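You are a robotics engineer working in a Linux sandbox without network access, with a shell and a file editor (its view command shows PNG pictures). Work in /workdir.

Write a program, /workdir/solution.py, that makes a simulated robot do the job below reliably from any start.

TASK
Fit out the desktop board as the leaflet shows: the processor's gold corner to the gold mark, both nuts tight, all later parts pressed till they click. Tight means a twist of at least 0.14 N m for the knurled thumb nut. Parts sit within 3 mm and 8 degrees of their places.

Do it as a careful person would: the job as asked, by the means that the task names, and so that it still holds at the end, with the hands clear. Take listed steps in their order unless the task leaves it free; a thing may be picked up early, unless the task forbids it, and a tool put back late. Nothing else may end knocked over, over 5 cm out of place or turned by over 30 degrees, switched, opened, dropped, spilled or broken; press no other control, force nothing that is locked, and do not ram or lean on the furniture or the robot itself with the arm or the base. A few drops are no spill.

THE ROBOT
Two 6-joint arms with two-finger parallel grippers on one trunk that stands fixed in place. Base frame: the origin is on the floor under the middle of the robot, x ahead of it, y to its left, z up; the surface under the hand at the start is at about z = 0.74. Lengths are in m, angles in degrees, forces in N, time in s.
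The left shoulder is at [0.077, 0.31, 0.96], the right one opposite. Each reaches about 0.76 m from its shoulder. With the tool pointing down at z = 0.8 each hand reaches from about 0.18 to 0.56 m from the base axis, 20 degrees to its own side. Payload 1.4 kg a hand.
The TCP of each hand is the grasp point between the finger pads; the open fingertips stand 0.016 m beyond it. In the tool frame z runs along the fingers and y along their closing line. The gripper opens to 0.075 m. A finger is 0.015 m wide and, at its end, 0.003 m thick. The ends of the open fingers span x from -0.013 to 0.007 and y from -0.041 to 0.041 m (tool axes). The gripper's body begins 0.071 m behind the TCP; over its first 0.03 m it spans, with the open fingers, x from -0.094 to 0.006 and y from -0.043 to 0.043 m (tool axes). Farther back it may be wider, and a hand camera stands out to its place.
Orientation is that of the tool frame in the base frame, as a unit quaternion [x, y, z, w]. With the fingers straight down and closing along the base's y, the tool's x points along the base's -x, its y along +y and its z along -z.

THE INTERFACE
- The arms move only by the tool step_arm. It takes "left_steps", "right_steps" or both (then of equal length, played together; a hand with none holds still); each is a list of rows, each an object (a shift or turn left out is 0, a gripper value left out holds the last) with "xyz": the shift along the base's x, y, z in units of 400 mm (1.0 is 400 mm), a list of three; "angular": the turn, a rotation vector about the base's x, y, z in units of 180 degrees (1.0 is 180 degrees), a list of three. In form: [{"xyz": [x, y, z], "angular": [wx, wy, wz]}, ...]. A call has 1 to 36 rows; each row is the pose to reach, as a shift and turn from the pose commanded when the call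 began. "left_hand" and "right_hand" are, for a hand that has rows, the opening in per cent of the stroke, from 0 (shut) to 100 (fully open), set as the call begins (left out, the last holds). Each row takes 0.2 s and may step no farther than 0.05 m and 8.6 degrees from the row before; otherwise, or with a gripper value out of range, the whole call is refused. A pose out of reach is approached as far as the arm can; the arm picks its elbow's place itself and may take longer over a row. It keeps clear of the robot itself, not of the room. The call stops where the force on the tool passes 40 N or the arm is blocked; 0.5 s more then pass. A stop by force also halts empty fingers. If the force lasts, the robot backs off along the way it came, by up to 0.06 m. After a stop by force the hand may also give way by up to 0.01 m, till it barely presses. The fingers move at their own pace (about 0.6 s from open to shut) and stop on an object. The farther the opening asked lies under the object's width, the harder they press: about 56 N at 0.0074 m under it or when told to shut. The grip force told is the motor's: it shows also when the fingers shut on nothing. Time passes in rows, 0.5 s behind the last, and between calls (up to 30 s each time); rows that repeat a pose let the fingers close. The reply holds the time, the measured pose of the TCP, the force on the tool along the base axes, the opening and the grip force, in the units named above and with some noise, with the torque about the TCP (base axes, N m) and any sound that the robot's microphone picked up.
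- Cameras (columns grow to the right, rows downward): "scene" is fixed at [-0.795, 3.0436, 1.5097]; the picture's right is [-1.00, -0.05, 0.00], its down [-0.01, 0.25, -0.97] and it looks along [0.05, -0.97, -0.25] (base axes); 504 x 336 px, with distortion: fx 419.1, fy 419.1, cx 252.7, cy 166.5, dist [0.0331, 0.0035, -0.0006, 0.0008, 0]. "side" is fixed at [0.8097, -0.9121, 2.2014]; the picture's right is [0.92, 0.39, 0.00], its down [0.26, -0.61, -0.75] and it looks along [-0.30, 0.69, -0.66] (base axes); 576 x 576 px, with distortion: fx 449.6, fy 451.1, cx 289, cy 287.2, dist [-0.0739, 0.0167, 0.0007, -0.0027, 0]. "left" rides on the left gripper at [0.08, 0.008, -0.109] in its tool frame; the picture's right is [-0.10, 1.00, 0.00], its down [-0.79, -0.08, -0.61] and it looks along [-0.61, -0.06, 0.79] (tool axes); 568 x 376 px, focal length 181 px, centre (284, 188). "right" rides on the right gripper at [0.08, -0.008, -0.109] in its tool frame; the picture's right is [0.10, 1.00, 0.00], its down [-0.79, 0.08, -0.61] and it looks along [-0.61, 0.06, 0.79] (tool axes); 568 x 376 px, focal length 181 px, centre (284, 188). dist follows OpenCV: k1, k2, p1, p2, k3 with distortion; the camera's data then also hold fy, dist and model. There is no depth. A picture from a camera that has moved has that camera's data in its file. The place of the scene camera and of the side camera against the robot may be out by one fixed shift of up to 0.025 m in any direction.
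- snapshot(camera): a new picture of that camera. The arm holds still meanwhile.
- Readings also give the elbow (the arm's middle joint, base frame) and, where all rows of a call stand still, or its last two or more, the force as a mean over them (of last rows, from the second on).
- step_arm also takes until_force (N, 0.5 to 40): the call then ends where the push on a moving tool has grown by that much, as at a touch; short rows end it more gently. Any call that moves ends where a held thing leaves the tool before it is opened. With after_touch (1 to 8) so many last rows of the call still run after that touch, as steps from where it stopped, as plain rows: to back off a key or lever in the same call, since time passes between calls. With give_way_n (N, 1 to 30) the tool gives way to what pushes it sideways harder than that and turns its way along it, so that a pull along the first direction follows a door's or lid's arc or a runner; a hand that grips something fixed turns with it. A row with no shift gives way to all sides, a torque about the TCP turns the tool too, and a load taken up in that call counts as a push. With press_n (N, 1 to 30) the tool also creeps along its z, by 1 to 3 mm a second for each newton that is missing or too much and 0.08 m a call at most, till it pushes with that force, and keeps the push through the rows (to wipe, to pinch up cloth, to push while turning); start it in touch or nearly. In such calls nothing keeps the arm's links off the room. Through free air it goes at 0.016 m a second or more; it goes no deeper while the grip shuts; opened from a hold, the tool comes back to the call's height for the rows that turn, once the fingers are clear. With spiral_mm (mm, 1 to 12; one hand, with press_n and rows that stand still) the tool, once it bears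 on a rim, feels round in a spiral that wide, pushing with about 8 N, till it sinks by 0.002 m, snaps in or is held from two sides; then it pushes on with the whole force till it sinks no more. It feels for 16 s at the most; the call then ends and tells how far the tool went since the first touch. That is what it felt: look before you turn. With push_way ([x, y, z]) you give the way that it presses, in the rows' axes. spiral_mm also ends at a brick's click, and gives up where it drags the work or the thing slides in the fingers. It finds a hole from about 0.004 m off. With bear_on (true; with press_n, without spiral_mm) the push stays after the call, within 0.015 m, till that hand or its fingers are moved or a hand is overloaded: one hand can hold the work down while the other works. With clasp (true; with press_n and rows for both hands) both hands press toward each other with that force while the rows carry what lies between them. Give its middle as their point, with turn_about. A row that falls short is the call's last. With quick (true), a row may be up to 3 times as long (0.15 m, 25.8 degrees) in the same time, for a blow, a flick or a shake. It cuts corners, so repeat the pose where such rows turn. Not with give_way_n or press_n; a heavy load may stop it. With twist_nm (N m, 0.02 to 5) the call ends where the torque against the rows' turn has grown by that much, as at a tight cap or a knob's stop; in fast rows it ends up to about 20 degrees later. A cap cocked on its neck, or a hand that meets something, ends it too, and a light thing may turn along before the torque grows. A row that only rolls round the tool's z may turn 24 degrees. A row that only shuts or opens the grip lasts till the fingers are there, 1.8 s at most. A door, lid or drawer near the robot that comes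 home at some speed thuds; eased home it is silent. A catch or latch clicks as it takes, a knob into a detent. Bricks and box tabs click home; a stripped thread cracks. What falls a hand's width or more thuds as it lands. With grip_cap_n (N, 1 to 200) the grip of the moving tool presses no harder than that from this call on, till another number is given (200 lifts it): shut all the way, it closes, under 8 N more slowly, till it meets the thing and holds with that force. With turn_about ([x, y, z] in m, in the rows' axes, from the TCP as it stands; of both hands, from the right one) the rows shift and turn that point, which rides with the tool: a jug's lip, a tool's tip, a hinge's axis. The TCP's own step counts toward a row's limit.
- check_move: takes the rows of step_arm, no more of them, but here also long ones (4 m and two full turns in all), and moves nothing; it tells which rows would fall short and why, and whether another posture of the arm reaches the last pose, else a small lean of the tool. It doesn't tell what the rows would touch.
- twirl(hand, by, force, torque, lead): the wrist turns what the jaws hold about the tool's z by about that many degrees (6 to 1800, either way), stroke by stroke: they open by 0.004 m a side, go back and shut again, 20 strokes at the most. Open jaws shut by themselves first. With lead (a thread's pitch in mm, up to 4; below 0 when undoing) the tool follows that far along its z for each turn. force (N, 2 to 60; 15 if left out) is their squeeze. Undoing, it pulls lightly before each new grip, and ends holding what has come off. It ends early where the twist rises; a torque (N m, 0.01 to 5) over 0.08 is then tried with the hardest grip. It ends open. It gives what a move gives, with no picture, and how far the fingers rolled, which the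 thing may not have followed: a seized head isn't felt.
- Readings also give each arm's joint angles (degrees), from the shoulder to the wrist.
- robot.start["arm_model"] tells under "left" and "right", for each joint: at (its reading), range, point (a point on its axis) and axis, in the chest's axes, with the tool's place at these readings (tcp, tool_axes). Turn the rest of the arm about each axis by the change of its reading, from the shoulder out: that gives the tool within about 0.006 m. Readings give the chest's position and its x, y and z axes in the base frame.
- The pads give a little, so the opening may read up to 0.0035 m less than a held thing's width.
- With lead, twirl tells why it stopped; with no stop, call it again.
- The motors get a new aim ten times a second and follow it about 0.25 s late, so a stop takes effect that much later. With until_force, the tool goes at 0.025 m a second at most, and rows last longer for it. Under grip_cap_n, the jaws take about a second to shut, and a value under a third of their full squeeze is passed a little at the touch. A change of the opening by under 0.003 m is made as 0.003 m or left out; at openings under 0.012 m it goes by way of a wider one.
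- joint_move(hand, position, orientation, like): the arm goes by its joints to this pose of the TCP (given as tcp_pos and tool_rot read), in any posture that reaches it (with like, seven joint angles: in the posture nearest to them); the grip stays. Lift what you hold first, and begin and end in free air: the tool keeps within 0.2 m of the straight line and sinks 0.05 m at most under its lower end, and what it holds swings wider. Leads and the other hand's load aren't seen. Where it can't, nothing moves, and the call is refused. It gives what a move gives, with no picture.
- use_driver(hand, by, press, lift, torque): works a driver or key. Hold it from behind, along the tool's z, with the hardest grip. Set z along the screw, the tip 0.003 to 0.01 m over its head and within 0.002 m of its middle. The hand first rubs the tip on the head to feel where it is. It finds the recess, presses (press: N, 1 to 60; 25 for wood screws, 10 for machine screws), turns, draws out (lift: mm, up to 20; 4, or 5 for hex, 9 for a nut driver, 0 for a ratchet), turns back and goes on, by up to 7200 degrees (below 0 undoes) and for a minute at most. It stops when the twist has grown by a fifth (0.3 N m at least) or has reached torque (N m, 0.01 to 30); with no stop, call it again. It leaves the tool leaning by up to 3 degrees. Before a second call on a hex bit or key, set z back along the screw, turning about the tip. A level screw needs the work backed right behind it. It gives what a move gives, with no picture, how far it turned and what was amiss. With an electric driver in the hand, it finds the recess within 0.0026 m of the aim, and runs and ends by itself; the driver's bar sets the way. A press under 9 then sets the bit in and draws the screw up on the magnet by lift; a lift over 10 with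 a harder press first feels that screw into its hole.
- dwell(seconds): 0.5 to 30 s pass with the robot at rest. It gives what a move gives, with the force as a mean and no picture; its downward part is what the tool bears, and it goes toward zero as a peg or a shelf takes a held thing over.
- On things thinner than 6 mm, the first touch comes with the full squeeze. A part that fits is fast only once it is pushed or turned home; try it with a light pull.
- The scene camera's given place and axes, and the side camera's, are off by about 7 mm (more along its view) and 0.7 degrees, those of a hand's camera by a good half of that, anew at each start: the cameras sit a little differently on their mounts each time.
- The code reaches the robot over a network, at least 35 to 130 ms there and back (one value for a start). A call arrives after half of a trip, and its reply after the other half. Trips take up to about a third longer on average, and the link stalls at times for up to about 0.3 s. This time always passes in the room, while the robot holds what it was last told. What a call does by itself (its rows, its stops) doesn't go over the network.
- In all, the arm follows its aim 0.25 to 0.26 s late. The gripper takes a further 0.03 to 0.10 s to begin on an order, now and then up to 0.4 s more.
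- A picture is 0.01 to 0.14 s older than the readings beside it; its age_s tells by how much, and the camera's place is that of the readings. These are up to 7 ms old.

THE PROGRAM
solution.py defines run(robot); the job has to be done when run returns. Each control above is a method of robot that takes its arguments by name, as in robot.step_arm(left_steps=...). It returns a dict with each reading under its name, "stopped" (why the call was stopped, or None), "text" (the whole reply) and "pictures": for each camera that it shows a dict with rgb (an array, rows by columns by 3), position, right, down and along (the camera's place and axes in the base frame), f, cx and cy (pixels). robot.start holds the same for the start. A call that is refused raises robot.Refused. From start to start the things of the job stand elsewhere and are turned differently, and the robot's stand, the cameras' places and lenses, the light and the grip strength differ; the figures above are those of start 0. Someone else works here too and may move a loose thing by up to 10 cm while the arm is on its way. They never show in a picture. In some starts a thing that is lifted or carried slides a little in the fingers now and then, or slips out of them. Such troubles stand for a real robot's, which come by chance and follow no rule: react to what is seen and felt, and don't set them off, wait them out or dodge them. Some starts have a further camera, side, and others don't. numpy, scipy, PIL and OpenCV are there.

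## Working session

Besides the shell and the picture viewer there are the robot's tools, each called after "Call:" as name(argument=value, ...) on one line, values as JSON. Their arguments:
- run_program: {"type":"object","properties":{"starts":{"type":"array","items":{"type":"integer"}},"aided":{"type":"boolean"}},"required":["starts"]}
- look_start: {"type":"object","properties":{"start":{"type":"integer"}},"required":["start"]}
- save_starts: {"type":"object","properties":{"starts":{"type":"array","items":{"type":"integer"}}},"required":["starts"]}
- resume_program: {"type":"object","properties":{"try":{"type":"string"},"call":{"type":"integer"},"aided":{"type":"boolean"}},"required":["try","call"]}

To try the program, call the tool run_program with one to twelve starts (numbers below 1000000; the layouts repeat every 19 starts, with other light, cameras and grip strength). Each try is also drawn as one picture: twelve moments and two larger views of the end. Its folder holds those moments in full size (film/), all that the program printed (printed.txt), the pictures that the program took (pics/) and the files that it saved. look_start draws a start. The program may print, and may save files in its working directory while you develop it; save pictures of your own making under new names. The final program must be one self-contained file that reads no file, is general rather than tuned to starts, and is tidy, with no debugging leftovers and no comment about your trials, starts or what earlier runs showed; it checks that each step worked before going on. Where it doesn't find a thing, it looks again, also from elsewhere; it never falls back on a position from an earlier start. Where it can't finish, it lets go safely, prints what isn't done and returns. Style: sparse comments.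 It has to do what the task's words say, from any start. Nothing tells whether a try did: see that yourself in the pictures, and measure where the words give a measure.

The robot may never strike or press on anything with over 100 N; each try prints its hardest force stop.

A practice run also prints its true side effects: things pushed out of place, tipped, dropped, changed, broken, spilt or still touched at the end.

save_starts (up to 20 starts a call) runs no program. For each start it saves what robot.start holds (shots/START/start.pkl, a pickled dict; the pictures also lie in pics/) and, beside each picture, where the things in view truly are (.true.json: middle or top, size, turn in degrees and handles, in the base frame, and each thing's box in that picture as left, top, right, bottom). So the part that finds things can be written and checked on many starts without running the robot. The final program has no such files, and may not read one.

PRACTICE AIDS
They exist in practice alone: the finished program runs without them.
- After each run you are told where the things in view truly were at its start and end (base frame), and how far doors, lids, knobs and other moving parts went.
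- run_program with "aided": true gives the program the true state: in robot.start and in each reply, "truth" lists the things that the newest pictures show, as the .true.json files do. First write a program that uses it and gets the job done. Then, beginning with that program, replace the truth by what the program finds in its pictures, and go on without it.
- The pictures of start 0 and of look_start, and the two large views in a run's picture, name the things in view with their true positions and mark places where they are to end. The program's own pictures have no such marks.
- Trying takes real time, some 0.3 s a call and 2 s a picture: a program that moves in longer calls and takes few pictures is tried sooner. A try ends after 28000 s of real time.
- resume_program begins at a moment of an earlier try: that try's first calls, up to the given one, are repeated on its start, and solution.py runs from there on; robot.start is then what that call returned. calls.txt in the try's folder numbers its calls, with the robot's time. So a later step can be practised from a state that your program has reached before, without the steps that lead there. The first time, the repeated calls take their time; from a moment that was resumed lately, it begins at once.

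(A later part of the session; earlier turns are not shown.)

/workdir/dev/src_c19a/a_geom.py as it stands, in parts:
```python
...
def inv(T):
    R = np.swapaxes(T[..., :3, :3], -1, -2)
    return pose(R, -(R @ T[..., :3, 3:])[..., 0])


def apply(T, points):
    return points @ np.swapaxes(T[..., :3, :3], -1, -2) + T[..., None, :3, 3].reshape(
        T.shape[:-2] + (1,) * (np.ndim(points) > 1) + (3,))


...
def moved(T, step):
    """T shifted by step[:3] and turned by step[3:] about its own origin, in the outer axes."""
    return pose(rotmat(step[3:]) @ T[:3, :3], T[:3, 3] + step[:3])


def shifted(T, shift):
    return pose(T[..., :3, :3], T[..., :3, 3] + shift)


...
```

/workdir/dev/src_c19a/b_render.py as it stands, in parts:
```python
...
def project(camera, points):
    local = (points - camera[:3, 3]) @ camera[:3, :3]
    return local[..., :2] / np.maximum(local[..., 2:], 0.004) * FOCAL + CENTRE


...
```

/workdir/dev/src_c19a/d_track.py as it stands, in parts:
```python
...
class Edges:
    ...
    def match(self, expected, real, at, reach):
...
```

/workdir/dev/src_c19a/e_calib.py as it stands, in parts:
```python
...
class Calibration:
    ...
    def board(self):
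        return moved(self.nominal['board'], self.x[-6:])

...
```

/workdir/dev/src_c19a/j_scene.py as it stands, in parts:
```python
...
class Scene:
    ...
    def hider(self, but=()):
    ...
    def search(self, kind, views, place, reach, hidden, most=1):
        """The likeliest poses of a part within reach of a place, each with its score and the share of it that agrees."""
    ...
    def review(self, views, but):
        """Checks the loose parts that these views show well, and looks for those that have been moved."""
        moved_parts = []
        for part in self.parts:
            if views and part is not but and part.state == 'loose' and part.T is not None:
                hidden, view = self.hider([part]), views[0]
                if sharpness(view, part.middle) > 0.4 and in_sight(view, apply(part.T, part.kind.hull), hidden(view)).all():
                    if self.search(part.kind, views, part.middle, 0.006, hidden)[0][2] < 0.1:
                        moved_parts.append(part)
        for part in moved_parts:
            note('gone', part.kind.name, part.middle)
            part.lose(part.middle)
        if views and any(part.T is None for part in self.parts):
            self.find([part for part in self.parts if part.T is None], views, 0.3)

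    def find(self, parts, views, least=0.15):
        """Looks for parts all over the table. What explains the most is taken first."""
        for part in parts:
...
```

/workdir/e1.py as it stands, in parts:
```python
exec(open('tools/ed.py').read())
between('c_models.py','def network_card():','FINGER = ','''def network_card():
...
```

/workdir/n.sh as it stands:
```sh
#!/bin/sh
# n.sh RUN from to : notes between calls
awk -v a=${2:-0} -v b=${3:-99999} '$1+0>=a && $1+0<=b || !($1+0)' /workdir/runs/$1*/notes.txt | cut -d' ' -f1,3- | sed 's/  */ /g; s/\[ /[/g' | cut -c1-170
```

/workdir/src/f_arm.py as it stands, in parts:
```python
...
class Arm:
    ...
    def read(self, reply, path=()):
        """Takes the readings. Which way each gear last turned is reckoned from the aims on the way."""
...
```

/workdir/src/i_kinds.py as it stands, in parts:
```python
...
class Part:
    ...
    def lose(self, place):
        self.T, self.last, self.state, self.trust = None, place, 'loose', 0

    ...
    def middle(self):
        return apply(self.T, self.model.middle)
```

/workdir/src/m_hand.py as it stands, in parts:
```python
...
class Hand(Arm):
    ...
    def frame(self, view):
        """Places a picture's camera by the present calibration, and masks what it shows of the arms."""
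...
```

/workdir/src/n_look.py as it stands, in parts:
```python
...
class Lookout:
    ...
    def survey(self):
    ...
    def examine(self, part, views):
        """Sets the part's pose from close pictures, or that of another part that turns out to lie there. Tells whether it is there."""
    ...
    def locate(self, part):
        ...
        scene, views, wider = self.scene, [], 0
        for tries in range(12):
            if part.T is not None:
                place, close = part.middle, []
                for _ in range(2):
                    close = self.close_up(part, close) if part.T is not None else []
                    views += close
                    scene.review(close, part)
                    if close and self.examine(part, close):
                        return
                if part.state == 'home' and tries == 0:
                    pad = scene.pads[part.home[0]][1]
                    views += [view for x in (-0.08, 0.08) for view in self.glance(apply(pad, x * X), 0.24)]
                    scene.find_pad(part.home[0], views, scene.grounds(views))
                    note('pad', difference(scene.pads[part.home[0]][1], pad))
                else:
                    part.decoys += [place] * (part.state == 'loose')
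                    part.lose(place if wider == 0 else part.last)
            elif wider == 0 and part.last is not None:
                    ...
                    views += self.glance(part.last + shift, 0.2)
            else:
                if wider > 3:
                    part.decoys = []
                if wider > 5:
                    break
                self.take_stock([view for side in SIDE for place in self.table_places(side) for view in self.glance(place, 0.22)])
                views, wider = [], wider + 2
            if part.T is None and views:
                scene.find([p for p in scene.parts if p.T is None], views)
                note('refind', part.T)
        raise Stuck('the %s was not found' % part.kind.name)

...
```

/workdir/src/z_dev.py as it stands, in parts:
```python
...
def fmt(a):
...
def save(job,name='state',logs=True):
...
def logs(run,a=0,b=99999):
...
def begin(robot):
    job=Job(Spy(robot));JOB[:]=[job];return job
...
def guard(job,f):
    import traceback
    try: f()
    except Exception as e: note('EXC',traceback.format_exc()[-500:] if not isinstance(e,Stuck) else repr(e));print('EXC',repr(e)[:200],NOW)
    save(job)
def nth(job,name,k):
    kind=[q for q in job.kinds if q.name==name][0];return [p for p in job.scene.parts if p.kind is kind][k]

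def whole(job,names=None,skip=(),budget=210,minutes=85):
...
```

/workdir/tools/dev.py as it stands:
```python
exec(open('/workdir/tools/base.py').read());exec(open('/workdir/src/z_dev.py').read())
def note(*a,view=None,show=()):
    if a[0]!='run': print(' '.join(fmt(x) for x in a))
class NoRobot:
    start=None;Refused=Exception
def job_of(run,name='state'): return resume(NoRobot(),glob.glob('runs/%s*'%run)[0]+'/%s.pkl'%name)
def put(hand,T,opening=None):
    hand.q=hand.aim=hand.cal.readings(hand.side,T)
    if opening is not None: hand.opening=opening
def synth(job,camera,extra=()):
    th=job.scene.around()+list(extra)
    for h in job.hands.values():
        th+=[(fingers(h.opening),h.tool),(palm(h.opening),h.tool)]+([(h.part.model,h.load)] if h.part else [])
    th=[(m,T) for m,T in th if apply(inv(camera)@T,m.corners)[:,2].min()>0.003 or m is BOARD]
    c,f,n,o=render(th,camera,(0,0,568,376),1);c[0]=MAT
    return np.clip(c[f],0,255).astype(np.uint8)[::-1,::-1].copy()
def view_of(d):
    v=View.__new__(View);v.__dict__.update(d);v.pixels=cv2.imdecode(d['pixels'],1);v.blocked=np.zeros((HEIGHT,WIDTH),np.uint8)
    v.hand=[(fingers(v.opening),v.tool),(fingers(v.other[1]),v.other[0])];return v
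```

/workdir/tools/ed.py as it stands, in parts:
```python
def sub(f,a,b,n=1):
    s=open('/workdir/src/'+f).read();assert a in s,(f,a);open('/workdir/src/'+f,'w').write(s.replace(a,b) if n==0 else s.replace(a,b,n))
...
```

```bash
cd /workdir && ./n.sh 042_start84 113 250 | grep -v "^[0-9]* board" | cut -c1-200 | head -60; cat > t124.py <<'E'
exec(open('/workdir/tools/dev.py').read())
job=job_of('042_start84','after_memory_stick1');sc=job.scene
print(sc.board[:3,3],np.degrees(np.arctan2(sc.board[1,0],sc.board[0,0])),sc.mat,sc.table,[T[:3,3] for _,T in sc.walls])
print(apply(inv(sc.board),np.array([.673,.345,.745])))
E
python3 t124.py
```

```text
113 saved after_memory_stick1 cpu 53 rss 332
113 ===== security module 0
117 examine security module ((1.00 0.82 0.75) (0.89 0.83 0.63) (0.85 0.76 0.62) (0.77 0.62 0.58)) at[717 301 743] z[0.61 0.79 -0. ] y[0.79 -0.61 -0.06] E?
117 plan inf False
117 drag left 29 at[711 312 762] z[0.7 -0.39 -0.6 ] y[-0.63 0.06 -0.77] [-53.9 52.2 0. ]mm
120 again 0.92/0.86/1.0! [4.6 5.6 -0.6 -0.6 -1.3 0.1] E? [0.77 1.3 1.05]
121 arrive [0.8 -1.6 -2. ]mm
123 again 0.68/0.91/1.0 [2.6 1.8 1.5 -0.1 -0.5 -0. ] E? [0.8 1.28 1.16]
124 arrive [-0.4 -1. -0.1]mm
127 dragged [-48. 51. -4.1]mm [11.6 2. -0.7]
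132 examine security module () () ()
136 examine security module () () ()
136 refind None
139 refind None
147 refind None
168 stock cooler(534,-275)0.92 thumb (689,-237)0.62 thumb nut? fan(622,-277)0.74 square heat sink? long h(565,-428)0.79 long h(602,296)0.22 security module? buzzer(689,-1
197 stock cooler(536,-275)0.91 thumb (683,-193)0.50 thumb (689,-238)0.53 fan(621,-279)0.73 square heat sink? long h(565,-428)0.79 long h(644,198)0.39 security module? buz
222 stock cooler(535,-274)0.85 thumb (686,-192)0.51 thumb (339,62)0.38 fan(621,-279)0.73 square(556,361)0.22 long h(565,-428)0.79 long h(647,197)0.62 security module? buz
245 stock cooler(534,-275)0.89 thumb (559,-428)0.59 thumb (689,-238)0.60 fan(623,-279)0.74 square(554,360)0.88 long h(640,321)0.93 long h(324,62)0.83 securi(681,354)0.55 
248 examine security module ((1.01 0.89 0.71) (0.92 0.88 0.61) (0.93 0.70 0.61) (0.82 0.71 0.54)) at[673 345 744] z[0.62 0.78 -0.01] y[0.78 -0.62 0.03] E?
248 plan inf False
248 pick security module left at[672 353 756] z[0.58 0.1 -0.81] y[-0.17 0.98 -0. ] 28.0mm 44.0mm 12.0mm
[ 0.51 -0.03  0.75] -0.031933713108803975 [[-0.22 -0.41]
 [ 0.17  0.41]] (array([-0.25, -0.44]), array([0.33, 0.42])) [array([ 0.73, -0.04,  0.74]), array([ 0.46, -0.04,  0.76]), array([ 0.46, -0.04,  0.75]), array([ 0.46, -0.04,  0.76]), array([0.46, 0.02, 0.77]), array([ 0.46, -0.1 ,  0.77]), array([0.46, 0.02, 0.77]), array([ 0.46, -0.04,  0.79]), array([0.57, 0.01, 0.76]), array([ 0.4 , -0.01,  0.75]), array([ 0.4 , -0.07,  0.75]), array([0.53, 0.02, 0.75]), array([ 0.53, -0.05,  0.76]), array([ 0.53, -0.05,  0.76])]
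[ 0.16  0.37 -0.01]
```

```bash
cd /workdir && python3 tools/pics.py 042_start84 2 128l 132l 136l 248l 2>&1 | tail -3; cat tools/pics.py; cat tools/dev.py
```

```text
# usage: pics.py RUN cols call...  : the program's own pictures at or just before these calls
import sys,glob,cv2,numpy as np
run=glob.glob('/workdir/runs/%s*'%sys.argv[1])[0];cols=int(sys.argv[2])
snap=[int(l.split()[0]) for l in open(run+'/calls.txt') if 'snapshot' in l]
F=sorted([f for f in glob.glob(run+'/pics/*.png') if '/000_' not in f],key=lambda f:int(f.split('/')[-1].split('_')[0]))
ims=[]
for a in sys.argv[3:]:
    side={'l':'left','r':'right'}.get(a[-1],'');n=int(a.rstrip('lr'))
    c,f=[(c,f) for c,f in zip(snap,F) if c<=n and side in f.split('/')[-1]][-1]
    im=(255*(cv2.imread(f)[::-1,::-1]/255.)**.7).astype(np.uint8).copy();cv2.putText(im,'%d %s'%(c,f.split('_')[-1][0]),(3,14),0,.5,(0,255,255),1);ims.append(im)
while len(ims)%cols: ims.append(ims[0]*0)
cv2.imwrite('/workdir/v/a.png',np.vstack([np.hstack(ims[i:i+cols]) for i in range(0,len(ims),cols)]))
exec(open('/workdir/tools/base.py').read());exec(open('/workdir/src/z_dev.py').read())
def note(*a,view=None,show=()):
    if a[0]!='run': print(' '.join(fmt(x) for x in a))
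class NoRobot:
    start=None;Refused=Exception
def job_of(run,name='state'): return resume(NoRobot(),glob.glob('runs/%s*'%run)[0]+'/%s.pkl'%name)
def put(hand,T,opening=None):
    hand.q=hand.aim=hand.cal.readings(hand.side,T)
    if opening is not None: hand.opening=opening
def synth(job,camera,extra=()):
    th=job.scene.around()+list(extra)
    for h in job.hands.values():
        th+=[(fingers(h.opening),h.tool),(palm(h.opening),h.tool)]+([(h.part.model,h.load)] if h.part else [])
    th=[(m,T) for m,T in th if apply(inv(camera)@T,m.corners)[:,2].min()>0.003 or m is BOARD]
    c,f,n,o=render(th,camera,(0,0,568,376),1);c[0]=MAT
    return np.clip(c[f],0,255).astype(np.uint8)[::-1,::-1].copy()
def view_of(d):
    v=View.__new__(View);v.__dict__.update(d);v.pixels=cv2.imdecode(d['pixels'],1);v.blocked=np.zeros((HEIGHT,WIDTH),np.uint8)
    v.hand=[(fingers(v.opening),v.tool),(fingers(v.other[1]),v.other[0])];return v
```

View /workdir/v/a.png

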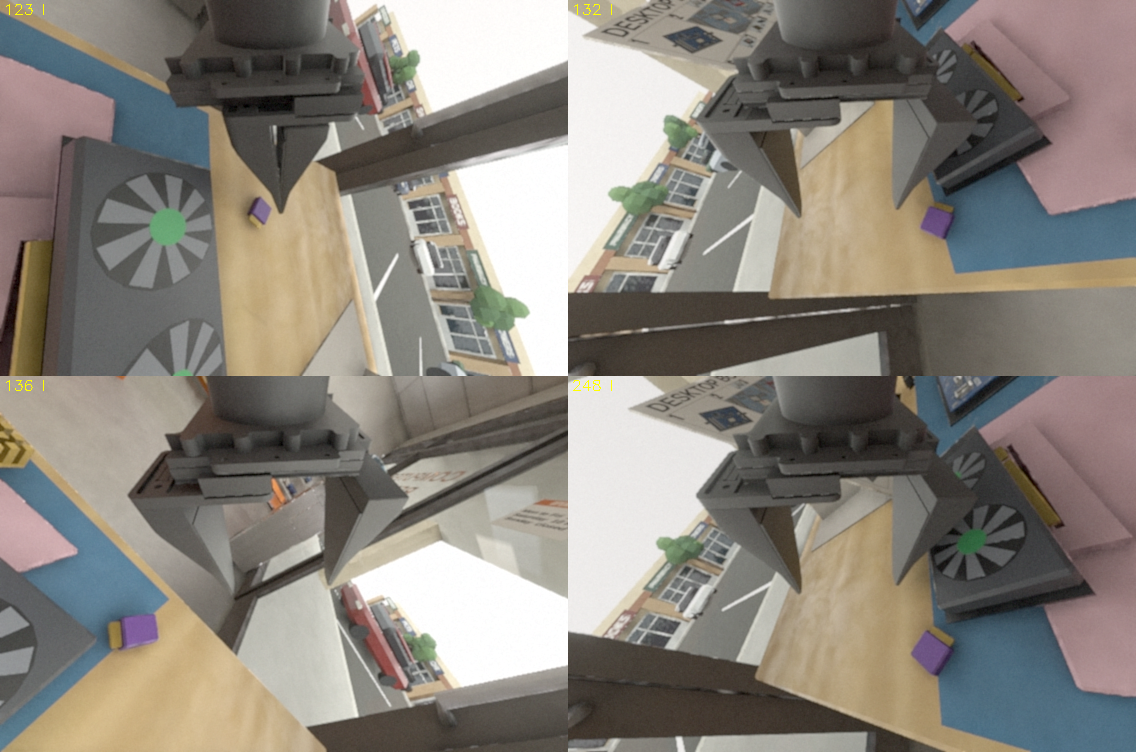

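```bash
cd /workdir && cat > t124.py <<'E'
exec(open('/workdir/tools/dev.py').read())
job=job_of('042_start84','after_memory_stick1');sc=job.scene
print([(p.kind.name[:6],p.state,(p.middle*1e3).round().astype(int).tolist()) for p in sc.parts if p.T is not None and p.middle[1]>.1])
S,L,R=logs('042_start84',113,140)
p=nth(job,'security module',0)
T=[s[3] for s in S if s[0]==123][0][0][1]
d=[s[2] for s in S if s[0]==132][0];v=view_of(d);job.hands[v.side].frame(v)
p.T=shifted(T,np.array([-.048,.051,0]));print(p.middle)
h=sc.hider([p])(v)
print([(fmt(T),a,b) for T,a,b in sc.search(p.kind,[v],p.middle,.008,sc.hider([p]),4)])
im=v.pixels[...,::-1].copy();im[h>0]//=2
u=project(v.camera,p.middle[None])[0];cv2.circle(im,tuple(int(x) for x in u),3,(0,0,255),1)
cv2.imwrite('v/a.png',im[::-1,::-1])
E
python3 t124.py
```

```text
[('thumb ', 'loose', [626, 212, 752]), ('square', 'loose', [556, 361, 753]), ('clock ', 'home', [542, 179, 755]), ('securi', 'loose', [725, 312, 744]), ('wirele', 'loose', [420, 397, 745]), ('networ', 'loose', [401, 151, 748]), ('video ', 'home', [601, 261, 781])]
[0.68 0.36 0.74]
[('at[673 342 744] z[0.56 0.83 0.  ] y[ 0.83 -0.56  0.  ]', np.float64(0.0003508244987897131), np.float64(0.7499692256310406)), ('at[694 347 744] z[-0.83  0.56  0.  ] y[0.56 0.83 0.  ]', np.float64(0.0002827329733743443), np.float64(0.6178790452912342)), ('at[691 366 744] z[-0.63 -0.77  0.  ] y[-0.77  0.63  0.  ]', np.float64(0.0002816602061844656), np.float64(0.6124752536440432)), ('at[670 363 744] z[ 0.83 -0.56  0.  ] y[-0.56 -0.83  0.  ]', np.float64(0.0002455308274962769), np.float64(0.5354322249853801))]
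```

View /workdir/v/a.png

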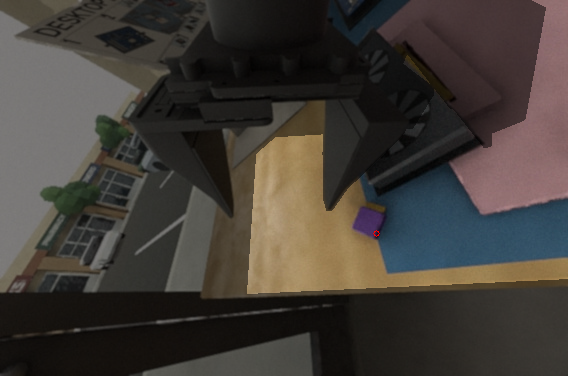

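```bash
cd /workdir && python3 - <<'E'
exec(open('tools/ed.py').read())
sub('src/j_scene.py','''        """Checks the loose parts that these views show well, and looks for those that have been moved."""''','''        """Checks the loose parts that these views show well, and gives up those that have been moved."""''')
sub('src/j_scene.py','''            part.lose(part.middle)
        if views and any(part.T is None for part in self.parts):
            self.find([part for part in self.parts if part.T is None], views, 0.3)
''','''            part.lose(part.middle)

    def find_missing(self, views, least=0.15):
        if views and any(part.T is None for part in self.parts):
            self.find([part for part in self.parts if part.T is None], views, least)
''')
sub('src/n_look.py','''                    if close and self.examine(part, close):
                        return
''','''                    if close and self.examine(part, close):
                        return scene.find_missing(close, 0.3)
''')
sub('src/n_look.py','''            if part.T is None and views:
                scene.find([p for p in scene.parts if p.T is None], views)
''','''            if part.T is None:
                scene.find_missing(views)
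''')
E
cat > x9.py <<'E'
def run(robot):
    job=begin(robot)
    guard(job,lambda:(job.survey(),save(job,'after_survey'),whole(job,budget=330,minutes=170)))
E
./mk.sh x9.py; cat tools/ed.py; cat tools/sum.py
```

```text
def sub(f,a,b,n=1):
    s=open('/workdir/src/'+f).read();assert a in s,(f,a);open('/workdir/src/'+f,'w').write(s.replace(a,b) if n==0 else s.replace(a,b,n))
def between(f,a,b,new):
    s=open('/workdir/src/'+f).read();i=s.index(a);j=s.index(b,i+1) if b else len(s);open('/workdir/src/'+f,'w').write(s[:i]+new+s[j:])
# sum.py RUNPREFIX [part-prefix]: one line per part
import sys,glob,re
tab={}
for run in sorted(glob.glob('/workdir/runs/%s*'%sys.argv[1])):
    s=run.split('start')[1];cur=None
    for l in open(run+'/notes.txt'):
        m=re.match(r'(\d+) \d+s (.*)',l)
        if not m: continue
        n,t=int(m[1]),m[2]
        if t.startswith('====='): cur=[s,n,'',n];tab.setdefault(t[6:-2],[]).append(cur);continue
        if cur is None: continue
        cur[3]=n
        for k,c in(('pick ','P'),('shut ','s'),('hand over','H'),('peck','k'),('lay down','L'),('SLIP','<SLIP>'),('STUCK','!'),('FAILED',' FAIL'),('pressed','p'),('refind','r'),('stock','S'),('plan inf','i'),('DROPPED','<DROP>'),('pad ','d'),('no click','n')):
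            if t.startswith(k): cur[2]+=c
        if t.startswith('!!') and('blocked' in t or 'passed its limit' in t) and 'torque' not in t: cur[2]+='#'
        if 'thud' in t: cur[2]+='T'
for k,v in tab.items():
    if len(sys.argv)>2 and not k.startswith(sys.argv[2]): continue
    print(k+':',' | '.join('%s@%d+%d %s'%(s,a,b-a,re.sub(r'(.)\1{2,}',lambda m:m[1]+str(len(m[0])),e)) for s,a,e,b in v))
Traceback (most recent call last):
  File "<stdin>", line 2, in <module>
  File "<string>", line 2, in sub
FileNotFoundError: [Errno 2] No such file or directory: '/workdir/src/src/j_scene.py'
```

Call:
run_program(starts=[86,87], aided=true)

```text
start 86: the program ran to its end; ended at 3693 s after 1579 calls; force stops 2, the hardest at 48 N; side effects: none; picture: runs/046_start86/film.png
truly, at the start (base frame, m): desktop processor middle [0.326, -0.299, 0.756], turned -85.0 degrees; socket frame middle [0.343, -0.425, 0.757], turned -85.0 degrees; finned cooler middle [0.52, -0.364, 0.757], turned -90.0 degrees; knurled thumb nut middle [0.298, -0.117, 0.752], turned 42.0 degrees; knurled thumb nut middle [0.786, -0.314, 0.752], turned -78.0 degrees; cooler fan middle [0.619, -0.386, 0.747], turned 134.0 degrees; red memory stick middle [0.388, 0.291, 0.763], turned -90.0 degrees; red memory stick middle [0.388, 0.245, 0.763], turned -90.0 degrees; stick drive middle [0.407, -0.308, 0.755], turned -85.0 degrees; drive heat sink middle [0.419, -0.418, 0.758], turned -85.0 degrees; long heat sink middle [0.561, -0.483, 0.747], turned 77.0 degrees; long heat sink middle [0.349, -0.073, 0.747], turned -71.0 degrees; square heat sink middle [0.686, 0.27, 0.747], turned 61.0 degrees; twin fan video card middle [0.601, 0.211, 0.781], turned -90.0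 degrees; fast network card middle [0.625, 0.092, 0.745], turned -152.0 degrees; wireless module middle [0.317, -0.005, 0.744], turned 101.0 degrees
truly, at the end (base frame, m): desktop processor middle [0.464, -0.09, 0.76], turned -90.0 degrees; socket frame middle [0.464, -0.09, 0.758], turned -90.0 degrees; finned cooler middle [0.464, -0.09, 0.781], turned 89.0 degrees; knurled thumb nut middle [0.464, -0.148, 0.784], turned -128.0 degrees; cooler fan middle [0.464, -0.09, 0.801], turned -90.0 degrees; red memory stick middle [0.47, 0.031, 0.773], turned -90.0 degrees; red memory stick middle [0.47, 0.011, 0.773], turned -90.0 degrees; stick drive middle [0.526, -0.095, 0.758], turned -90.0 degrees; drive heat sink middle [0.526, -0.095, 0.766], turned -90.0 degrees; long heat sink middle [0.403, -0.123, 0.768], turned 90.0 degrees; long heat sink middle [0.403, -0.057, 0.768], turned -90.0 degrees; square heat sink middle [0.574, -0.037, 0.763], turned 180.0 degrees; twin fan video card middle [0.648, 0.215, 0.755], turned -87.0 degrees; fast network card middle [0.559, -0.158, 0.783], turned -90.0 degrees; wireless module middle [0.57, -0.089, 0.772], turned -89.0 degrees; security module middle [0.616, -0.009, 0.768], turned -92.0 degrees
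Trouble with the thumb nut: the thumb nut could not be picked up
Trouble with the video card: the video card lies out of reach
Trouble with the video card: the video card lies out of reach
Trouble with the video card: the video card lies out of reach
proc:30 sock:30 cool:31 thum:107 thum:250 thum:15 fan:32 squa:79 long:113 long:125 cloc:42 stic:46 driv:47 memo:118 memo:22 secu:246 buzz:39 star:44 wire:44 netw:47 VIDE:21

start 87: the program ran to its end; ended at 5978 s after 2434 calls; force stops 1, the hardest at 40 N; side effects: none; picture: runs/046_start87/film.png
truly, at the start (base frame, m): desktop processor middle [0.445, -0.26, 0.756], turned -95.0 degrees; socket frame middle [0.442, -0.387, 0.757], turned -95.0 degrees; finned cooler middle [0.63, -0.323, 0.757], turned -79.0 degrees; knurled thumb nut middle [0.704, -0.344, 0.752], turned 133.0 degrees; knurled thumb nut middle [0.421, 0.001, 0.752], turned -137.0 degrees; cooler fan middle [0.787, -0.341, 0.747], turned 80.0 degrees; red memory stick middle [0.488, 0.341, 0.763], turned -90.0 degrees; red memory stick middle [0.488, 0.295, 0.763], turned -90.0 degrees; stick drive middle [0.524, -0.283, 0.755], turned -95.0 degrees; drive heat sink middle [0.517, -0.393, 0.758], turned -95.0 degrees; long heat sink middle [0.618, -0.446, 0.747], turned -163.0 degrees; long heat sink middle [0.381, 0.265, 0.747], turned -114.0 degrees; square heat sink middle [0.428, 0.09, 0.747], turned -81.0 degrees; twin fan video card middle [0.701, 0.261, 0.781], turned -90.0 degrees; fast network card middle [0.532, 0.15, 0.748], turned 141.0 degrees; wireless module middle [0.602, 0.126, 0.749], turned 77.0 degrees
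truly, at the end (base frame, m): desktop processor middle [0.437, -0.232, 0.752], turned -92.0 degrees; socket frame middle [0.564, -0.04, 0.758], turned -90.0 degrees; finned cooler middle [0.565, -0.04, 0.78], turned -90.0 degrees; knurled thumb nut middle [0.564, -0.098, 0.783], turned -127.0 degrees; cooler fan middle [0.565, -0.04, 0.801], turned 90.0 degrees; red memory stick middle [0.57, 0.081, 0.773], turned -90.0 degrees; red memory stick middle [0.57, 0.061, 0.773], turned -90.0 degrees; stick drive middle [0.51, -0.265, 0.747], turned -100.0 degrees; drive heat sink middle [0.626, -0.045, 0.766], turned 90.0 degrees; long heat sink middle [0.503, -0.007, 0.768], turned 90.0 degrees; long heat sink middle [0.503, -0.073, 0.768], turned 90.0 degrees; square heat sink middle [0.674, 0.013, 0.763], turned -90.0 degrees; twin fan video card middle [0.461, 0.235, 0.753], turned -84.0 degrees; fast network card middle [0.501, 0.106, 0.762], turned -175.0 degrees; wireless module middle [0.602, 0.126, 0.749], turned 76.0 degrees; start key module middle [0.236, 0.152, 0.752], turned 104.0 degrees
Trouble with the clock cell: the clock cell could not be picked up
Trouble with the clock cell: the clock cell lies out of reach
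Trouble with the clock cell: the clock cell lies out of reach
Trouble with the stick drive: the stick drive could not be picked up
Trouble with the stick drive: the stick drive was not found
Trouble with the security module: the security module could not be picked up
Trouble with the security module: the security module was not found
Trouble with the security module: the security module could not be picked up
Trouble with the buzzer: the buzzer could not be picked up
Trouble with the buzzer: the buzzer was not found
PROC:330 sock:31 cool:44 thum:134 thum:151 thum:27 fan:45 squa:76 long:116 long:76 CLOC:84 STIC:330 driv:44 memo:58 memo:223 SECU:281 BUZZ:330
```

```bash
cd /workdir && grep -c find_missing src/*.py | grep -v ":0"; python3 - <<'E'
exec(open('tools/ed.py').read())
if 'find_missing' not in open('src/j_scene.py').read():
    sub('j_scene.py','''and looks for those that have been moved."""''','''and gives up those that have been moved."""''')
    sub('j_scene.py','''            part.lose(part.middle)
        if views and any(part.T is None for part in self.parts):
            self.find([part for part in self.parts if part.T is None], views, 0.3)
''','''            part.lose(part.middle)

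    def find_missing(self, views, least=0.15):
        if views and any(part.T is None for part in self.parts):
            self.find([part for part in self.parts if part.T is None], views, least)
''')
    sub('n_look.py','''                    if close and self.examine(part, close):
                        return
''','''                    if close and self.examine(part, close):
                        return scene.find_missing(close, 0.3)
''')
    sub('n_look.py','''            if part.T is None and views:
                scene.find([p for p in scene.parts if p.T is None], views)
''','''            if part.T is None:
                scene.find_missing(views)
''')
E
python3 tools/sum.py 046; cat tools/ev.py
```

```text
processor: 86@50+30 Psk | 87@47+336 Psk14#k5 FAILL
socket frame: 86@80+30 Psk | 87@383+31 Psk
cooler: 86@110+31 Psk | 87@414+44 Psk
thumb nut: 86@141+107 Psk | 86@248+250 iriririr!rrPsHsk | 86@498+15  | 87@458+134 Psk | 87@592+151 Psk | 87@743+27 
fan: 86@513+32 Psk | 87@770+45 iPsk
square heat sink: 86@545+79 PsLPsk##np | 87@815+76 Psk##nk#
long heat sink: 86@624+113 PsLP3rrPsHsk | 86@737+125 r8SSPPsHsk | 87@891+116 Ps<SLIP>rrPsLP5sHsk | 87@1007+76 PsHsk#np
clock cell: 86@862+42 Psk | 87@1083+84 iPsLP3iP!rri!i! FAIL
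stick drive: 86@904+46 Pskp | 87@1167+330 iPsLiPsLiPsLiPsLiPsL!r10S4r!r7S4iPiPiP FAIL
drive heat sink: 86@950+47 Psk | 87@1497+44 Pskp
memory stick: 86@997+118 Psk#n#3p#3pPsk | 86@1115+22 Ps | 87@1541+58 dPsHsk | 87@1599+223 Psk3#n##p##pPsk4#nk#
security module: 86@1137+246 PsHsk15# | 87@1822+281 iiPsLiPiPiP!r9S4rS4!iPiPiPiPiP! FAIL
buzzer: 86@1383+39 Psn | 87@2103+331 PsLPsLrPr5P3iP!r6Pr11iPr12!rr FAIL
start button: 86@1422+44 PsHsk#
wireless module: 86@1466+44 PsHs
network card: 86@1510+47 PsHsk
video card: 86@1557+22 dri!i!i! FAIL
# ev.py RUN from to [keys] : compact events
import sys,glob,re
run=glob.glob('/workdir/runs/%s*'%sys.argv[1])[0];a,b=int(sys.argv[2]),int(sys.argv[3]);keys=tuple(sys.argv[4].split(',')) if len(sys.argv)>4 else ('examine','pick','again','shut','hand over','peck','no click','sits','pressed','STUCK','!!','SLIP','lay','in hand')
def c(t):
    t=re.sub(r' +',' ',t).replace('[ ','[').replace(' ]',']').replace('. ',' ').replace('.]',']').replace('mm','').replace('-0 ','0 ').replace('-0]','0]')
    t=re.sub(r'(?<![\d])0\.(\d)',r'.\1',t)
    return t
last=None;ih=[]
for l in open(run+'/notes.txt'):
    m=re.match(r'(\d+) \d+s (.*)',l)
    if not m or not a<=int(m[1])<=b or not m[2].startswith(keys): continue
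    t=c(m[2])
    if t==last: continue
    last=t
    if t.startswith('in hand'):
        if ih and not '!' in t: continue
        ih=[1];t='ih'+t[7:]
    elif not t.startswith(('peck','no click')): ih=[]
    if t.startswith('hand over'): t='HO '+t.split()[2]+' w,d,gap '+' '.join(t.split()[-3:])
    if t.startswith('examine'): t='ex '+t[t.index('('):].replace('at[','[')
    if t.startswith('again'): t=re.sub(r' \[[^]]*\]$','',t)
    print(m[1],t[:110])
```

```bash
cd /workdir && ls -l --time-style=+%H:%M runs/046_start86/*.pkl runs/046_start87/*.pkl | awk '{print $6,$7}' | grep -E "after_survey|state|after_video|after_buzz"; grep saved runs/046_start86/notes.txt | tail -1;  grep saved runs/046_start87/notes.txt | tail -1; ls -l --time-style=+%H:%M runs/046_start86/pics | sed -n '2p;$p'; ls runs/046_start86/pics/*.png | wc -l; python3 tools/ev.py 046_start87 47 130
```

```text
10:37 runs/046_start86/after_buzzer.pkl
08:58 runs/046_start86/after_survey.pkl
10:49 runs/046_start86/after_video_card.pkl
10:50 runs/046_start86/state.pkl
12:03 runs/046_start87/after_buzzer.pkl
08:57 runs/046_start87/after_survey.pkl
12:04 runs/046_start87/state.pkl
1579 3693s saved state cpu 596 rss 412
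2434 5978s saved state cpu 1005 rss 469
-rw-r--r-- 1 agent agent    199 00:00 000_left.json
-rw-r--r-- 1 agent agent 282476 00:00 996_left.png
493
47 ex ((1.01 .82 .62) (.98 .78 .63) (.92 .86 .53) (.81 .52 .44)) [525 -182 745] z[.72 -.69 0] y[-.69 -.72 .02] E(
50 ex ((1.00 .91 1)) [445 -259 753] z[0 0 1] y[.08 1 0] E(0 1 0 t0/0)
50 pick processor right at[445 -264 772] z[.04 .5 -.87] y[1 -.08 0] 40.0 56.0 8.1
53 again .88/.93/1.0 [.3 -1 .1 .1 -.1 -.2] E(1 0 0 t0/0)
55 shut 36.0 [40] 52
57 ih .85/.88/.8 [1 .2 .3 -.1 .8 .3]
72 peck 2.7 [2.2 .6 4.3 -2.9 -.4 -.6] 6.2 E(0 2 1 t3/3)
95 peck 2.4 [1.6 -.1 4.3 -2.3 -.1 -.7] 6.0 E(1 3 1 t2/3)
106 peck 2.9 [4.2 0 4.4 -2.6 -1.5 -.1] 5.9 E(0 3 1 t3/4)
119 peck 2.1 [.6 .7 4.1 -3.5 -.2 -.4] 5.7 E(0 3 1 t3/3)
```

```bash
cd /workdir && nproc; uptime; ps aux --sort=-%cpu | head -8 | cut -c1-170; free -m; df -h /workdir | tail -1; python3 - <<'E'
import glob,os,time,re
for pre in ('041','042','043','044','045','046'):
    for r in sorted(glob.glob('runs/%s*'%pre))[:3]:
        F=sorted(glob.glob(r+'/log_*.pkl'))
        pts=[(int(f[-9:-4]),os.path.getmtime(f)) for f in F]
        if pts: print(r,len(glob.glob('runs/%s*'%pre)),[(n,time.strftime('%H:%M',time.gmtime(t))) for n,t in pts[::max(1,len(pts)//6)]+pts[-1:]])
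E
```

```text
2
 12:15:10 up  9:38,  0 users,  load average: 0.09, 0.06, 0.07
USER       PID %CPU %MEM    VSZ   RSS TTY      STAT START   TIME COMMAND
root         1  0.5  0.3  67520 14104 ?        S<Ll 02:36   2:58 /process_api --firecracker-init --addr 0.0.0.0:2024 --max-ws-buffer-size 32768 --block-local-connections 
root      2882  0.4  0.0      0     0 ?        I    03:26   2:22 [kdamond.0]
root        43  0.0  0.0      0     0 ?        SN   02:36   0:09 [khugepaged]
root      7939  0.0  0.0      0     0 ?        I    11:48   0:00 [kworker/0:2-mm_percpu_wq]
root      7941  0.0  0.0      0     0 ?        I    11:57   0:00 [kworker/1:2-events]
root        15  0.0  0.0      0     0 ?        I    02:36   0:02 [rcu_preempt]
               total        used        free      shared  buff/cache   available
Mem:            3984         291        3736          13         159        3692
Swap:              0           0           0
/dev/vda        252G  8.3G   73G  11% /
runs/041_start57 12 [(65, '05:22'), (109, '05:24'), (239, '05:31'), (375, '05:37'), (514, '05:45'), (579, '05:49'), (632, '05:52'), (692, '05:55'), (694, '05:55'), (694, '05:55')]
runs/041_start58 12 [(59, '05:22'), (89, '05:23'), (225, '05:29'), (274, '05:32'), (343, '05:36'), (387, '05:38'), (461, '05:42'), (497, '05:44'), (499, '05:44'), (499, '05:44')]
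runs/041_start59 12 [(59, '05:21'), (95, '05:23'), (164, '05:26'), (300, '05:33'), (436, '05:41'), (566, '05:48'), (609, '05:50'), (689, '05:54'), (691, '05:54'), (691, '05:54')]
runs/042_start76 10 [(46, '06:49'), (83, '06:52'), (118, '06:54'), (294, '07:05'), (464, '07:17'), (520, '07:21'), (682, '07:31'), (738, '07:35'), (811, '07:40'), (813, '07:40'), (813, '07:40')]
runs/042_start77 10 [(65, '06:50'), (95, '06:52'), (127, '06:54'), (303, '07:04'), (473, '07:14'), (643, '07:25'), (684, '07:27'), (729, '07:31'), (778, '07:34'), (780, '07:34'), (780, '07:34')]
runs/042_start78 10 [(42, '06:48'), (84, '06:51'), (115, '06:54'), (291, '07:04'), (362, '07:09'), (417, '07:12'), (456, '07:15'), (519, '07:19'), (592, '07:24'), (594, '07:25'), (594, '07:25')]
runs/046_start86 2 [(50, '08:58'), (141, '09:04'), (513, '09:38'), (737, '09:53'), (950, '10:08'), (1137, '10:18'), (1466, '10:40'), (1578, '10:49'), (1579, '10:50')]
runs/046_start87 2 [(47, '08:57'), (458, '09:21'), (770, '09:51'), (1007, '10:08'), (1497, '10:44'), (1822, '11:11'), (2434, '12:04'), (2434, '12:04')]
```

```bash
cd /workdir && head -5 runs/046_start86/calls.txt; cat > t125.py <<'E'
import glob,os,re,numpy as np,sys
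from scipy.optimize import nnls
for pre in sys.argv[1:]:
    A=[];b=[]
    for r in sorted(glob.glob('runs/%s*'%pre)):
        calls=[l.split() for l in open(r+'/calls.txt') if l[0].isdigit()]
        snap=np.cumsum([0]+['snapshot' in ' '.join(c) for c in calls])
        sv={}
        for l in open(r+'/notes.txt'):
            m=re.match(r'(\d+) (\d+)s saved \S+ cpu (\d+)',l)
            if m: sv[int(m[1])]=(int(m[2]),int(m[3]))
        P=[(int(f[-9:-4]),os.path.getmtime(f)) for f in sorted(glob.glob(r+'/log_*.pkl'))]
        P=[(n,t) for n,t in P if n in sv and n<len(snap)]
        for (n0,t0),(n1,t1) in zip(P,P[1:]):
            s=snap[n1]-snap[n0];cpu=sv[n1][1]-sv[n0][1]
            A.append([s,n1-n0-s,sv[n1][0]-sv[n0][0]-cpu,cpu]);b.append(t1-t0)
    if not A: continue
    A=np.array(A,float);b=np.array(b);x,res=nnls(A,b)
    print(pre,len(glob.glob('runs/%s*'%pre)),'per pic, per step, per sim s, per cpu s',x.round(2),'totals',A.sum(0),b.sum().round(),'shares',(x*A.sum(0)/b.sum()).round(2),'rms',(res/len(b)**.5).round())
E
python3 t125.py 030 033 035 037 038 039 040 041 042 046
```

```text
1 2.6 s step_arm
2 5.4 s step_arm
3 5.5 s snapshot
4 11.3 s step_arm
5 11.4 s snapshotTraceback (most recent call last):
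  File "/workdir/t125.py", line 19, in <module>
    print(pre,len(glob.glob('runs/%s*'%pre)),'per pic, per step, per sim s, per cpu s',x.round(2),'totals',A.sum(0),b.sum().round(),'shares',(x*A.sum(0)/b.sum()).round(2),'rms',(res/len(b)**.5).round())
                                                                                                                                                                                 ^^^^^^^^^^^^^^^^^^^^^^
AttributeError: 'float' object has no attribute 'round'
```

```bash
cd /workdir && sed -i 's/(res\/len(b)\*\*.5).round()/round(res\/len(b)**.5)/' t125.py && python3 t125.py 030 033 035 037 038 039 040 041 042 046
```

```text
039 12 per pic, per step, per sim s, per cpu s [0.   1.82 1.17 0.  ] totals [ 4493.  9458. 26536.  3568.] 48480.0 shares [0.   0.36 0.64 0.  ] rms 83
040 3 per pic, per step, per sim s, per cpu s [0.   0.   1.16 0.  ] totals [ 33.  88. 212.  11.] 246.0 shares [0. 0. 1. 0.] rms 5
041 12 per pic, per step, per sim s, per cpu s [1.64 2.17 0.59 0.56] totals [ 2125.  3963. 10772.  1415.] 19137.0 shares [0.18 0.45 0.33 0.04] rms 24
042 10 per pic, per step, per sim s, per cpu s [2.85 3.04 0.38 0.65] totals [ 2022.  4156. 11909.  1812.] 24711.0 shares [0.23 0.51 0.19 0.05] rms 28
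046 2 per pic, per step, per sim s, per cpu s [2.05 2.37 1.08 0.32] totals [1201. 2693. 7795. 1512.] 17786.0 shares [0.14 0.36 0.48 0.03] rms 52
```

```bash
cd /workdir && grep -n -E "thud|pad |gone" runs/046_start86/notes.txt | cut -c1-160; python3 tools/ev.py 046_start86 997 1137 'pick,peck,no click,sits,pressed,STUCK,!!,SLIP,push,line' | head -70
```

```text
1562:1566 3656s pad [1.8 0.3 0.1 0.1 0.1 0.6]
1001 pick memory stick left at[384 246 774] z[.17 0 -.99] y[0 1 0] 7.0 23.0 25.3
1013 line up [-.1 -.2] 2.1 .00
1015 line up [1.6 1.1] 3.2 .00
1016 line up [-.1 -.3] 3.9 .00
1018 line up [-.2 .2] 4.2 .00
1023 peck 3.5 [.8 -.3 1.4 -.1 -.1 .1] 8.3 E(1 1 -2 t0/1)
1024 push 17 [-9.5 6.2 8.2] 0
1025 push 24 [-8.2 5.2 8.8] 0
1026 !! stopped in row 4 (left hand): the arm was blocked
1028 push 31 [.1 .1 4.8] 0
1032 no click None [.6 -.1 1.3 1 -.3 .2] 8.3 E(1 1 -2 t1/1)
1036 sits .99/.86/1.0 [.4 -.2 1 0 -.4 0] E(0 1 1 t0/0)
1043 push 17 [.2 0 9.9] 0
1044 push 25 [-4.1 3.4 10.1] 0
1045 !! stopped in row 5 (left hand): the arm was blocked (hand on something outside)
1047 push 32 [0 -.1 5] 0
1049 !! stopped in row 4 (left hand): the arm was blocked (hand on something outside)
1051 push 38 [1.8 -1 7.6] 0
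1053 !! stopped in row 4 (left hand): the force on the tool passed its limit at 48 N (the readings are from after t
1055 push 44 [-4.2 2.3 2.7] 0
1058 pressed left at[465 13 806] z[.21 -.15 -.97] y[.58 .81 0] False
1059 sits 1.04/.87/1.0 [.1 -1.2 1.2 -2.5 0 .2] E(-1 1 1 t2/0)
1066 push 17 [-4.2 2.3 7.8] 0
1067 push 25 [-7.7 5.2 6.7] 0
1068 !! stopped in row 5 (left hand): the arm was blocked (hand on something outside)
1070 push 32 [.3 -.9 6.1] 0
1072 !! stopped in row 4 (left hand): the arm was blocked (hand on something outside)
1074 push 38 [-1.3 .1 7] 0
1076 !! stopped in row 4 (left hand): the force on the tool passed its limit at 45 N (the readings are from after t
1078 push 44 [-3.5 3.4 5.7] 0
1081 pressed left at[466 15 807] z[.21 -.15 -.97] y[.57 .82 0] False
1082 sits .98/.85/.8 [.7 -.6 1.1 -.8 -1.6 .6] E(0 1 1 t2/0)
1085 pick memory stick left at[466 13 784] z[.21 -.01 -.98] y[.01 1 0] 7.0 23.0 27.5
1096 line up [-.6 .3] 2.3 .00
1098 line up [2.1 -.5] -1.2 .00
1099 line up [.2 1.5] 4.5 .00
1100 line up [-.4 -.6] 1.5 .00
1102 line up [-2.8 .3] 4.5 .00
1103 line up [.7 -.5] 3.5 .00
1105 line up [.3 -.3] 3.1 .00
1110 peck .8 [1.8 -.1 -.3 .3 -.8 .1] 7.2 E(1 1 -1 t1/1)
1111 push 17 [3 -2.9 9.3] 0
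1112 !! heard: snap
1112 push 24 [-7.5 4.3 7.1] 1
1118 pick memory stick left at[385 291 785] z[.08 0 -1] y[0 1 0] 7.0 23.0 14.2
1129 line up [.1 -1] 1.9 .00
1131 line up [.4 .5] 1.9 .00
1134 !! heard: snap
```

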